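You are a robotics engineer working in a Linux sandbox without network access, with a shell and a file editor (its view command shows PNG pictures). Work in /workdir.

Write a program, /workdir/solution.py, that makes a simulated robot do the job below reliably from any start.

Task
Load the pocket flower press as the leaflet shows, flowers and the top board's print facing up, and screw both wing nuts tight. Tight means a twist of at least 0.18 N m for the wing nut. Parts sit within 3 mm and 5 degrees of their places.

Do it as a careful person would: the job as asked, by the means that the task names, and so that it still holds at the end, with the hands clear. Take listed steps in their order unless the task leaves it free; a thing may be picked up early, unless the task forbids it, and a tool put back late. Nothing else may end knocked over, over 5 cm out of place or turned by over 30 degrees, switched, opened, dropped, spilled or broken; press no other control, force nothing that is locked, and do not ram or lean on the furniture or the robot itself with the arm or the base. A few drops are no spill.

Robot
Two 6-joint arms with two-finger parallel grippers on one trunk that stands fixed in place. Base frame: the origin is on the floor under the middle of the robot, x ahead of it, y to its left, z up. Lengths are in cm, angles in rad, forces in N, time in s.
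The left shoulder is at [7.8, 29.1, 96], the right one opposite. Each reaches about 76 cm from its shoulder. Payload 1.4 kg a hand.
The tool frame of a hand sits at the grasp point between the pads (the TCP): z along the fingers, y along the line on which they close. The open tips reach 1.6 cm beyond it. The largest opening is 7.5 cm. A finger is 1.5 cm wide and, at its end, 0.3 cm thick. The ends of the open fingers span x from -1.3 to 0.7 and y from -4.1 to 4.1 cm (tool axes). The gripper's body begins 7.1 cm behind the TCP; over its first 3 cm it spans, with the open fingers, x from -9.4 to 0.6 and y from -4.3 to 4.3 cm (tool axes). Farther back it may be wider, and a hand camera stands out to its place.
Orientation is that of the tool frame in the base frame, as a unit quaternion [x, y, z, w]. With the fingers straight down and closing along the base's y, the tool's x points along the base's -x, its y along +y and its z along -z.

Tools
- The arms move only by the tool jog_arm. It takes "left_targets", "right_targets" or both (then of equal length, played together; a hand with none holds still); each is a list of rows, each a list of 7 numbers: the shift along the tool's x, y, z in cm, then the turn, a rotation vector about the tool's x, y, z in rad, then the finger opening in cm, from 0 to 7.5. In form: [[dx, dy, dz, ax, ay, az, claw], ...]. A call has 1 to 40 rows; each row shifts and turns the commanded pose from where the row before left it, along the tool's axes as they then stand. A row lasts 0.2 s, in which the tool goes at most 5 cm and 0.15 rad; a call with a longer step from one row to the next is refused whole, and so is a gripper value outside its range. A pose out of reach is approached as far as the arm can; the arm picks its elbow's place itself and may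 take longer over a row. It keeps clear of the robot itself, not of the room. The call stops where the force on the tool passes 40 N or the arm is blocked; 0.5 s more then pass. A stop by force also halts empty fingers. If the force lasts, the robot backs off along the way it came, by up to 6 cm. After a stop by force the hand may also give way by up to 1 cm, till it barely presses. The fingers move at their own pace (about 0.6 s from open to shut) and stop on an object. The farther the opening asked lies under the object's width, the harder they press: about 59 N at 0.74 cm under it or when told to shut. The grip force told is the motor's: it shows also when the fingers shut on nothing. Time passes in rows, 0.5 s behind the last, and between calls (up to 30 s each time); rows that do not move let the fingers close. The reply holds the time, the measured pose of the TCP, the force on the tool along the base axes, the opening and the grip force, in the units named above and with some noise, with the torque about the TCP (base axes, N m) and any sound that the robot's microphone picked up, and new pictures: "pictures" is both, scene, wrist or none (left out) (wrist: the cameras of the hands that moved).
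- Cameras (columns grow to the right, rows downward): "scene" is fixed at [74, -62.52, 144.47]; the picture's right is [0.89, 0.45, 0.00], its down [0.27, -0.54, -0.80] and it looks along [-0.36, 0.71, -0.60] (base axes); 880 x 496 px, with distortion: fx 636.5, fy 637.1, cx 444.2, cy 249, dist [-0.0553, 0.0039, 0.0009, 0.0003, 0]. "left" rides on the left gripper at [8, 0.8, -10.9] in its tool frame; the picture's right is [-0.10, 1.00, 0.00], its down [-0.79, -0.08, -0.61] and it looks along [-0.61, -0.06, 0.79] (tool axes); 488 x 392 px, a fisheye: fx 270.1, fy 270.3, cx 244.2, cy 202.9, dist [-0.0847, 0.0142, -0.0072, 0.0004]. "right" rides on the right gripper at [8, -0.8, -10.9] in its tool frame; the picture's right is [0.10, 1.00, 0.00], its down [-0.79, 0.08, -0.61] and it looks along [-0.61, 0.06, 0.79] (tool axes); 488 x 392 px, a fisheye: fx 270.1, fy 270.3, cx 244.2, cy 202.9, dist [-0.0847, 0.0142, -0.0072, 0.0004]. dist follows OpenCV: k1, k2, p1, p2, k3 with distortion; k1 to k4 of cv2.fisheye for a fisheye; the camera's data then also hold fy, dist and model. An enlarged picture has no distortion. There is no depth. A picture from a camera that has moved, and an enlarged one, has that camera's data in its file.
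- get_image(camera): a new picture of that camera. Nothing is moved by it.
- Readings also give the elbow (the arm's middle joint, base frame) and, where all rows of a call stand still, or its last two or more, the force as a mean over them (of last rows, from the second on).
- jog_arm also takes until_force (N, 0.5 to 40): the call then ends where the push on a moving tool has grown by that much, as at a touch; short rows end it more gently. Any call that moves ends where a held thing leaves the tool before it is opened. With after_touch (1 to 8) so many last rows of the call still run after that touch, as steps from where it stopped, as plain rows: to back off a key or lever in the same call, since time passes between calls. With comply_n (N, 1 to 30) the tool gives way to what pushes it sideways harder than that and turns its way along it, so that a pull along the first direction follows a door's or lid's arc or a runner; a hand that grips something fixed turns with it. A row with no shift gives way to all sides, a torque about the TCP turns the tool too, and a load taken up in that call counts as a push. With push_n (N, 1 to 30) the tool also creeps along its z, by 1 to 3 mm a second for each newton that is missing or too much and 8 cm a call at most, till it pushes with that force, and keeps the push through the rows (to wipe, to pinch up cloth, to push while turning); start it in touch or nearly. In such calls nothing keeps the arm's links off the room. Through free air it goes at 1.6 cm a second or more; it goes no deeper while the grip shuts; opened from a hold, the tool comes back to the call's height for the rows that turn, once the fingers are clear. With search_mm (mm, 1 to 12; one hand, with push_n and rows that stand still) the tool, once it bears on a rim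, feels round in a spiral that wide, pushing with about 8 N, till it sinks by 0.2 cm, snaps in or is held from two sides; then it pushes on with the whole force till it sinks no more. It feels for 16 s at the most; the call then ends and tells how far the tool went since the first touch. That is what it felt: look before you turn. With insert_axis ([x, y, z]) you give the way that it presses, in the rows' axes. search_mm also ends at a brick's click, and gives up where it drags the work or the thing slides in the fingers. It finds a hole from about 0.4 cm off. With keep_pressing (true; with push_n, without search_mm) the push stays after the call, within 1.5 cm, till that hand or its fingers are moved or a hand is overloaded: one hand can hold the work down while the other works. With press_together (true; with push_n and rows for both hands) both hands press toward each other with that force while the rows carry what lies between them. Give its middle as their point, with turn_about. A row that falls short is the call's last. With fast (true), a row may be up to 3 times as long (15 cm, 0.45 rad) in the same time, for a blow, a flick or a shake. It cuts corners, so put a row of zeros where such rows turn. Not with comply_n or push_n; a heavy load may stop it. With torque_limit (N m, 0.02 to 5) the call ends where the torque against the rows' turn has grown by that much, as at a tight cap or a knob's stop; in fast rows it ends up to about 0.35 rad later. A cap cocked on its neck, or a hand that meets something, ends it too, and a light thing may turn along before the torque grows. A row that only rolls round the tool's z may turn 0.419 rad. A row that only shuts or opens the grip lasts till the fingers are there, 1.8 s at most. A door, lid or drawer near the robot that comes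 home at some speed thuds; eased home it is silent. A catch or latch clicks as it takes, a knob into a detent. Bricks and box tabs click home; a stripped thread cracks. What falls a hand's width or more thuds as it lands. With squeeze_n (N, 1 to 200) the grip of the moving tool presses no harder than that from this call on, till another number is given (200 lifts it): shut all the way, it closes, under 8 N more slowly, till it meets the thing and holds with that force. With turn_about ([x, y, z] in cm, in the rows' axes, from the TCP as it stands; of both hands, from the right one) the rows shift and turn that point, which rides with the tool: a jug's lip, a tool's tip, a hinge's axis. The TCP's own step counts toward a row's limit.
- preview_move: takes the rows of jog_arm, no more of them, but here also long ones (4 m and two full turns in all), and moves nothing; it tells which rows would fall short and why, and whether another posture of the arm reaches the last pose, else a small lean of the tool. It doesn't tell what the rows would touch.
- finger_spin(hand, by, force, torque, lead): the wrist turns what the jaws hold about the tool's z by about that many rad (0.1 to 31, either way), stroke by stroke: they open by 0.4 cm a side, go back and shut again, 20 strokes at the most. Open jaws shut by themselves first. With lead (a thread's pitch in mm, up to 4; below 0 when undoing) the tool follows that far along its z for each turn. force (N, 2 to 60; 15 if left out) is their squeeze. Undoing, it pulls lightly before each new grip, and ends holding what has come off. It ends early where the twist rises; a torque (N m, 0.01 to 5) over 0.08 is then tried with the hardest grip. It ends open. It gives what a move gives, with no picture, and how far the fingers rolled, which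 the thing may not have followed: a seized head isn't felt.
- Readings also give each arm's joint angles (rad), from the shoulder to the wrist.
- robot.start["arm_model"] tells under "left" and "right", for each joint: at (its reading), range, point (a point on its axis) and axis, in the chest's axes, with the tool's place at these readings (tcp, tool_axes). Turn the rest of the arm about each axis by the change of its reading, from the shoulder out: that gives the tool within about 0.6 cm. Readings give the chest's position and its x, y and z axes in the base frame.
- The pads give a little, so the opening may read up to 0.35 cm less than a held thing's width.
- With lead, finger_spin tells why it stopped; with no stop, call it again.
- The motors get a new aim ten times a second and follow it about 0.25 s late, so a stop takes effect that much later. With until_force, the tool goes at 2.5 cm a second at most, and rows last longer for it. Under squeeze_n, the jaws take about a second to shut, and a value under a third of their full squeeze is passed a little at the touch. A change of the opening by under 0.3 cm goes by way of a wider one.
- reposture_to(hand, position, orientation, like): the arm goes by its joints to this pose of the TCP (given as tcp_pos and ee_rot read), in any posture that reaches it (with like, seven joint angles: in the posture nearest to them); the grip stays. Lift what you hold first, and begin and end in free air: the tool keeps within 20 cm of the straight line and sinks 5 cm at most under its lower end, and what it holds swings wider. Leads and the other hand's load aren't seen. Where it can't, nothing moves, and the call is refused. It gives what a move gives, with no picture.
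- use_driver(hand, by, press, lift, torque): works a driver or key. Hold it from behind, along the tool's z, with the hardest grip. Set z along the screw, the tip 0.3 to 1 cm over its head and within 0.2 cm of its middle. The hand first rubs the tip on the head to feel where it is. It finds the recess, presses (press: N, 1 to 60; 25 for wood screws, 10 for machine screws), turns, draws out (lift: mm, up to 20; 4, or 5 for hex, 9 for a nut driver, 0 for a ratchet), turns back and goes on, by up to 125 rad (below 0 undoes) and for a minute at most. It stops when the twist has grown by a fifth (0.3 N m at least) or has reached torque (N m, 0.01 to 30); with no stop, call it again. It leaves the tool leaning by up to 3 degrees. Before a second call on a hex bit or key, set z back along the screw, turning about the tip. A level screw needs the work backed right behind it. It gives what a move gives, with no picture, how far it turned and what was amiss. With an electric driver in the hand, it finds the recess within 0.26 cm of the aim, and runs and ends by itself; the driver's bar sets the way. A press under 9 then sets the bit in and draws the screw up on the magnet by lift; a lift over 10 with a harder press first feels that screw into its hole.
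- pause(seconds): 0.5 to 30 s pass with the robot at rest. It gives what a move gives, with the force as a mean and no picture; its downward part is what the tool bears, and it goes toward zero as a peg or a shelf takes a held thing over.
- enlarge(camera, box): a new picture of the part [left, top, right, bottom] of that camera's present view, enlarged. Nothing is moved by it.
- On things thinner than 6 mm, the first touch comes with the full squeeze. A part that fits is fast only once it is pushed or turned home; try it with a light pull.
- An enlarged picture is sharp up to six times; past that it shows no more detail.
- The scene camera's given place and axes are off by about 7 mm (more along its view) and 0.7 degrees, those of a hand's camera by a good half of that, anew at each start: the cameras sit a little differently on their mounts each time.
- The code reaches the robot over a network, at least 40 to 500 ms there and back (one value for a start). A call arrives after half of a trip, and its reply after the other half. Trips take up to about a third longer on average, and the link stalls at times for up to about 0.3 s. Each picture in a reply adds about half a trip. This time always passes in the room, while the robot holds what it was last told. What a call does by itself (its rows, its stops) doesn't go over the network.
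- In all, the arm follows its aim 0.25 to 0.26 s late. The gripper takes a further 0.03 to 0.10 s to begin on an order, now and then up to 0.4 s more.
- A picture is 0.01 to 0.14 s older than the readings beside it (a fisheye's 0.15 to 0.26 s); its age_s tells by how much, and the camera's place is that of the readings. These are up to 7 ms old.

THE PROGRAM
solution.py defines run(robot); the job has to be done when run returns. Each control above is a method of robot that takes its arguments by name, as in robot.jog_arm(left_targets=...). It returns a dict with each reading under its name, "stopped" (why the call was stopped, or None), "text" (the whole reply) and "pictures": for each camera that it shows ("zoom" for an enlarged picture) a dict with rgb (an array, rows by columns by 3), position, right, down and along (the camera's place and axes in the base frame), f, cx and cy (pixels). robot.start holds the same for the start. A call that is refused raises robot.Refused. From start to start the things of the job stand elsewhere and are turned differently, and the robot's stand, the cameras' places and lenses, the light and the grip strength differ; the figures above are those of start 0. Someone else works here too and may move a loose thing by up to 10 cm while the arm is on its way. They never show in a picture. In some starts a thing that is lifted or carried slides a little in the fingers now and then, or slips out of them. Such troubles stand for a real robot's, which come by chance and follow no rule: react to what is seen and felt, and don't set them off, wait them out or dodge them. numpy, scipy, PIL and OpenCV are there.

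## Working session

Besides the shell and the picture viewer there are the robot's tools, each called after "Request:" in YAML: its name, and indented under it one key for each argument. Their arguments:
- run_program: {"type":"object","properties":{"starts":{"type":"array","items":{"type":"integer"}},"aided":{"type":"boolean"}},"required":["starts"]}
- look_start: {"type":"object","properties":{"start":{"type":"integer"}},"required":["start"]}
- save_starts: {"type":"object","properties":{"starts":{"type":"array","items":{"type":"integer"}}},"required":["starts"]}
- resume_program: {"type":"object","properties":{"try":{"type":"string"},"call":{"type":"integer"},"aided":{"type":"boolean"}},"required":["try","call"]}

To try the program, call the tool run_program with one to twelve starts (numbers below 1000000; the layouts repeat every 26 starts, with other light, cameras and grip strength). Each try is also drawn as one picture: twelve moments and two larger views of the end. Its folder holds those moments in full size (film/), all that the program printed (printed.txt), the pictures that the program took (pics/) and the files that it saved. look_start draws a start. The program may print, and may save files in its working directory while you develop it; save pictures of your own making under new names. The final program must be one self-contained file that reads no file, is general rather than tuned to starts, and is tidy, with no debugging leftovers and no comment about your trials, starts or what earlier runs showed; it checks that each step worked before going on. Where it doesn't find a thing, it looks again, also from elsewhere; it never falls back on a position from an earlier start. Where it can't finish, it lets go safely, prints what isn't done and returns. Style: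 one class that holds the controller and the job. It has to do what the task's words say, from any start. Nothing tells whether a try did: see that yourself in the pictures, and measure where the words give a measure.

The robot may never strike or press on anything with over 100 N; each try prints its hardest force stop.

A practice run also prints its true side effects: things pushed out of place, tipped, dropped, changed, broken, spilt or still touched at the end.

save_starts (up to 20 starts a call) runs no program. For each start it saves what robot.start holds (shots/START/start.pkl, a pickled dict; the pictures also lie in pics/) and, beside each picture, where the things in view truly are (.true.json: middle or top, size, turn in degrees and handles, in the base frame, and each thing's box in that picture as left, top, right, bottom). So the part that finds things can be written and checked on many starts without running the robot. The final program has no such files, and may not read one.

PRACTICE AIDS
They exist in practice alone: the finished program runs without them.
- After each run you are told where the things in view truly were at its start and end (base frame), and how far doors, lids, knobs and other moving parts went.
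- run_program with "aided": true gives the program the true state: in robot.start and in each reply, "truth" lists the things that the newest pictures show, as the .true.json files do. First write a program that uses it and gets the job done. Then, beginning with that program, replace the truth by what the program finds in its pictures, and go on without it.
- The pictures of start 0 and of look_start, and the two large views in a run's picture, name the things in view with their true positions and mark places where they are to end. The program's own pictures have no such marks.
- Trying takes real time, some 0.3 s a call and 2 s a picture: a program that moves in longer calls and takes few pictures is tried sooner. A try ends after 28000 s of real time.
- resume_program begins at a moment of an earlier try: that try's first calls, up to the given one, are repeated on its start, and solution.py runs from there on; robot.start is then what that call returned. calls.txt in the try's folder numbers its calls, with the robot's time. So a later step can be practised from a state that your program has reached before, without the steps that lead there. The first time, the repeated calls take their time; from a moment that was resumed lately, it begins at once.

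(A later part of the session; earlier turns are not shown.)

View /tmp/a.png

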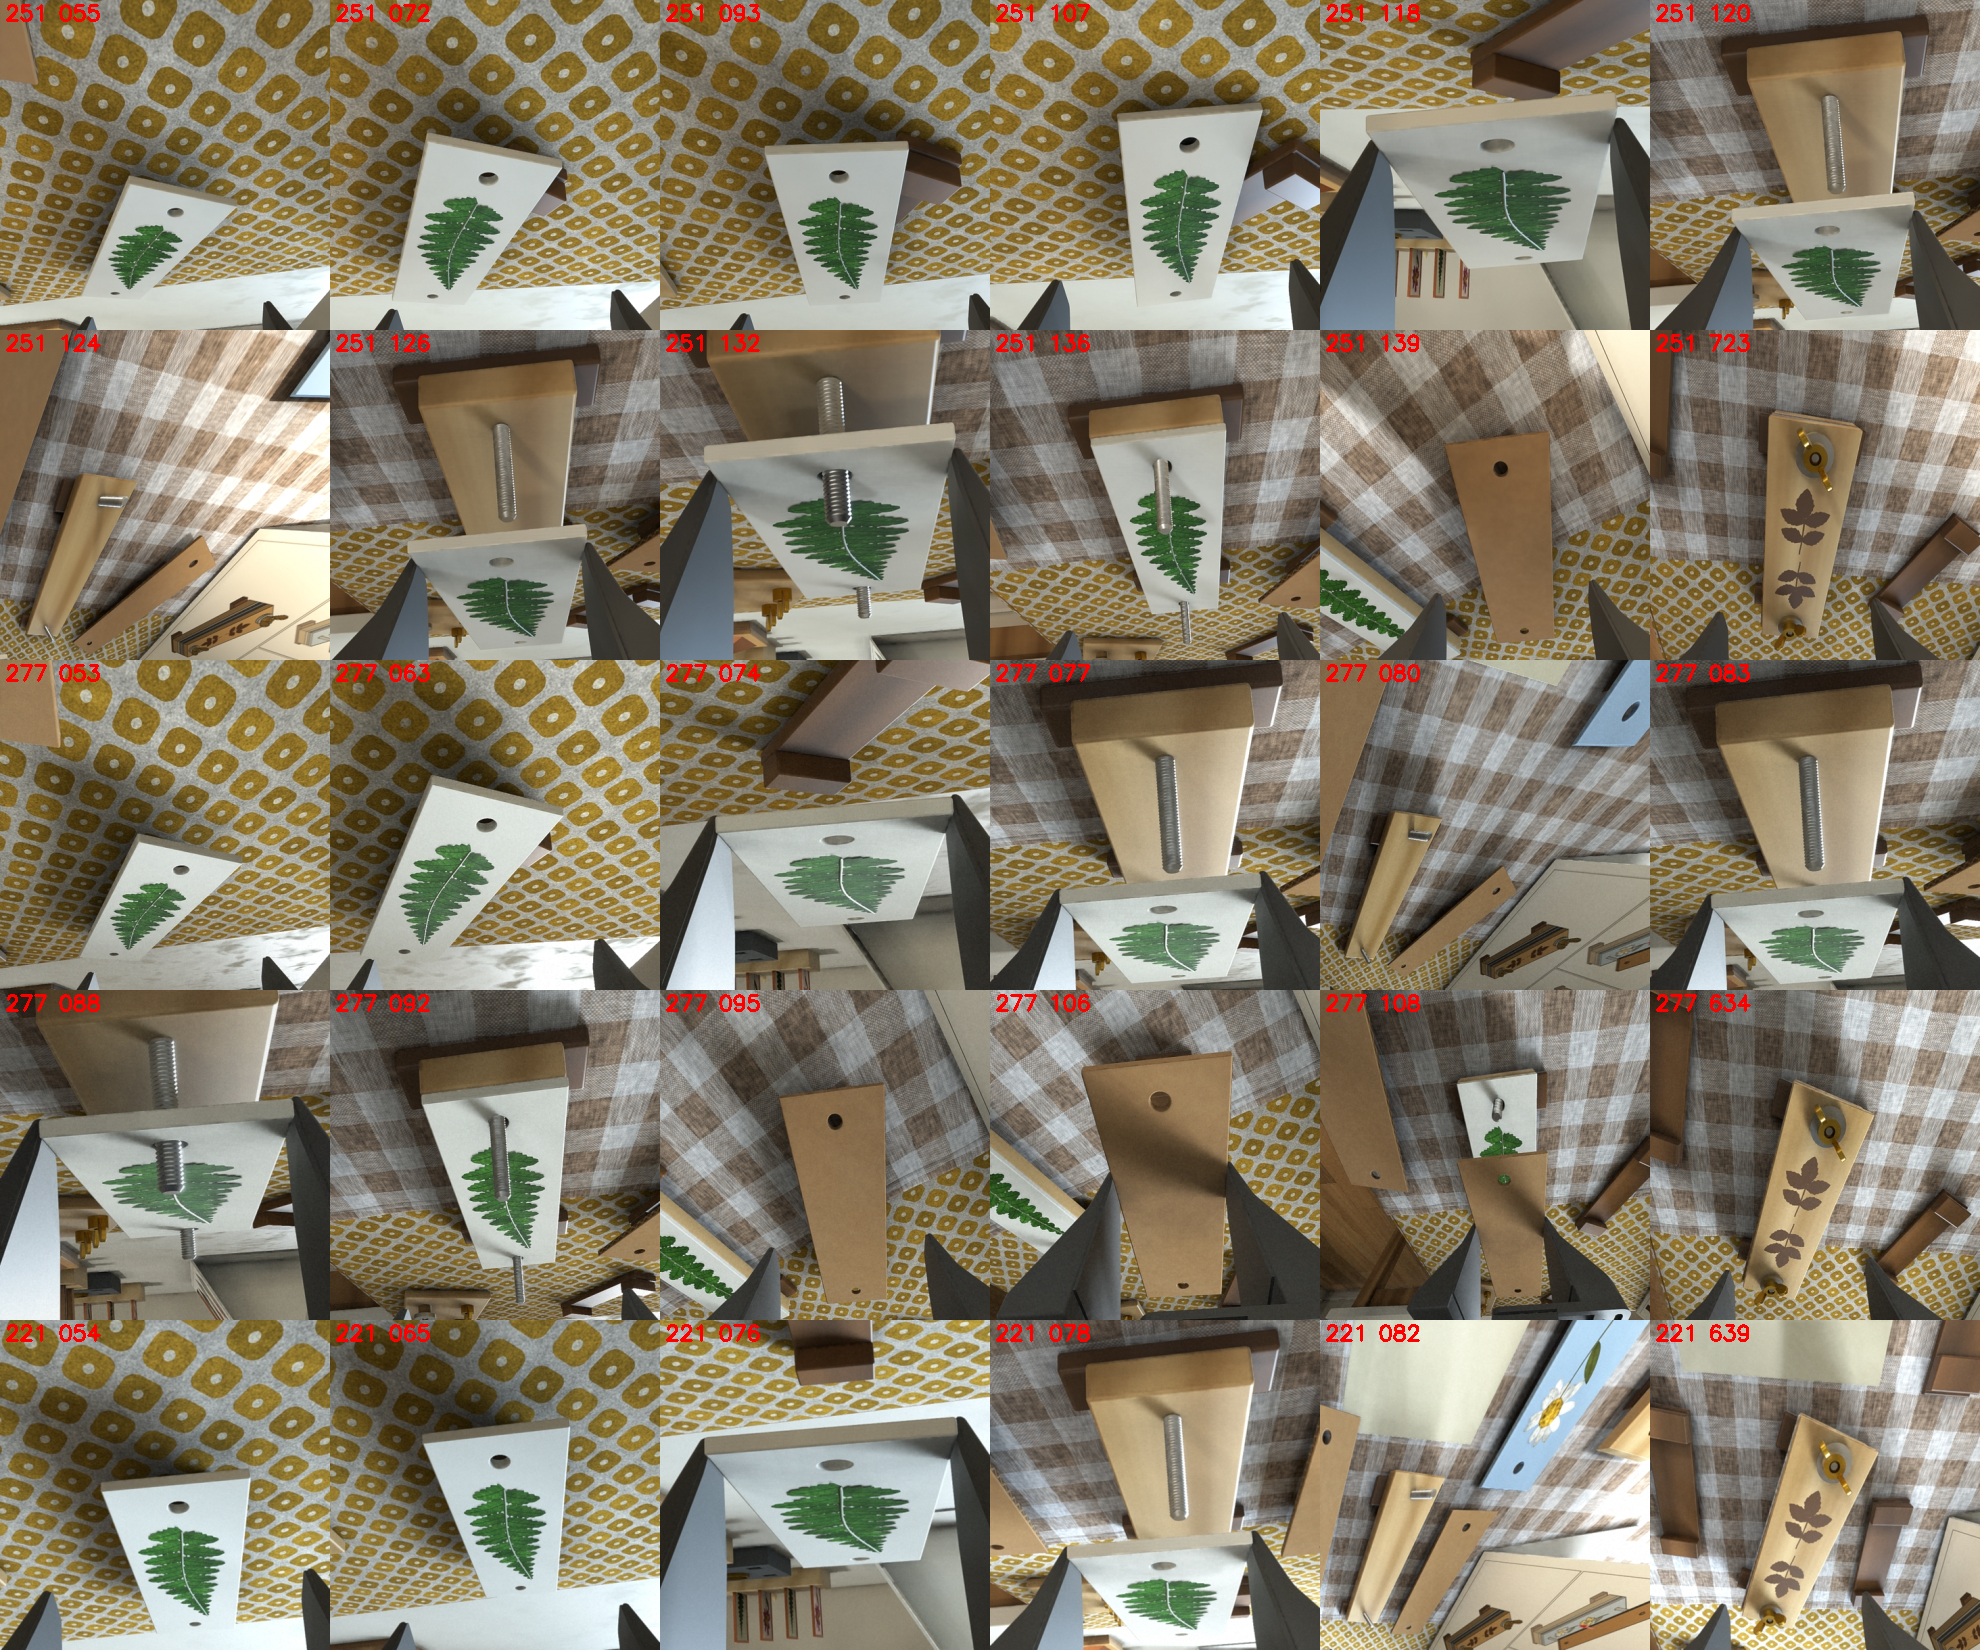

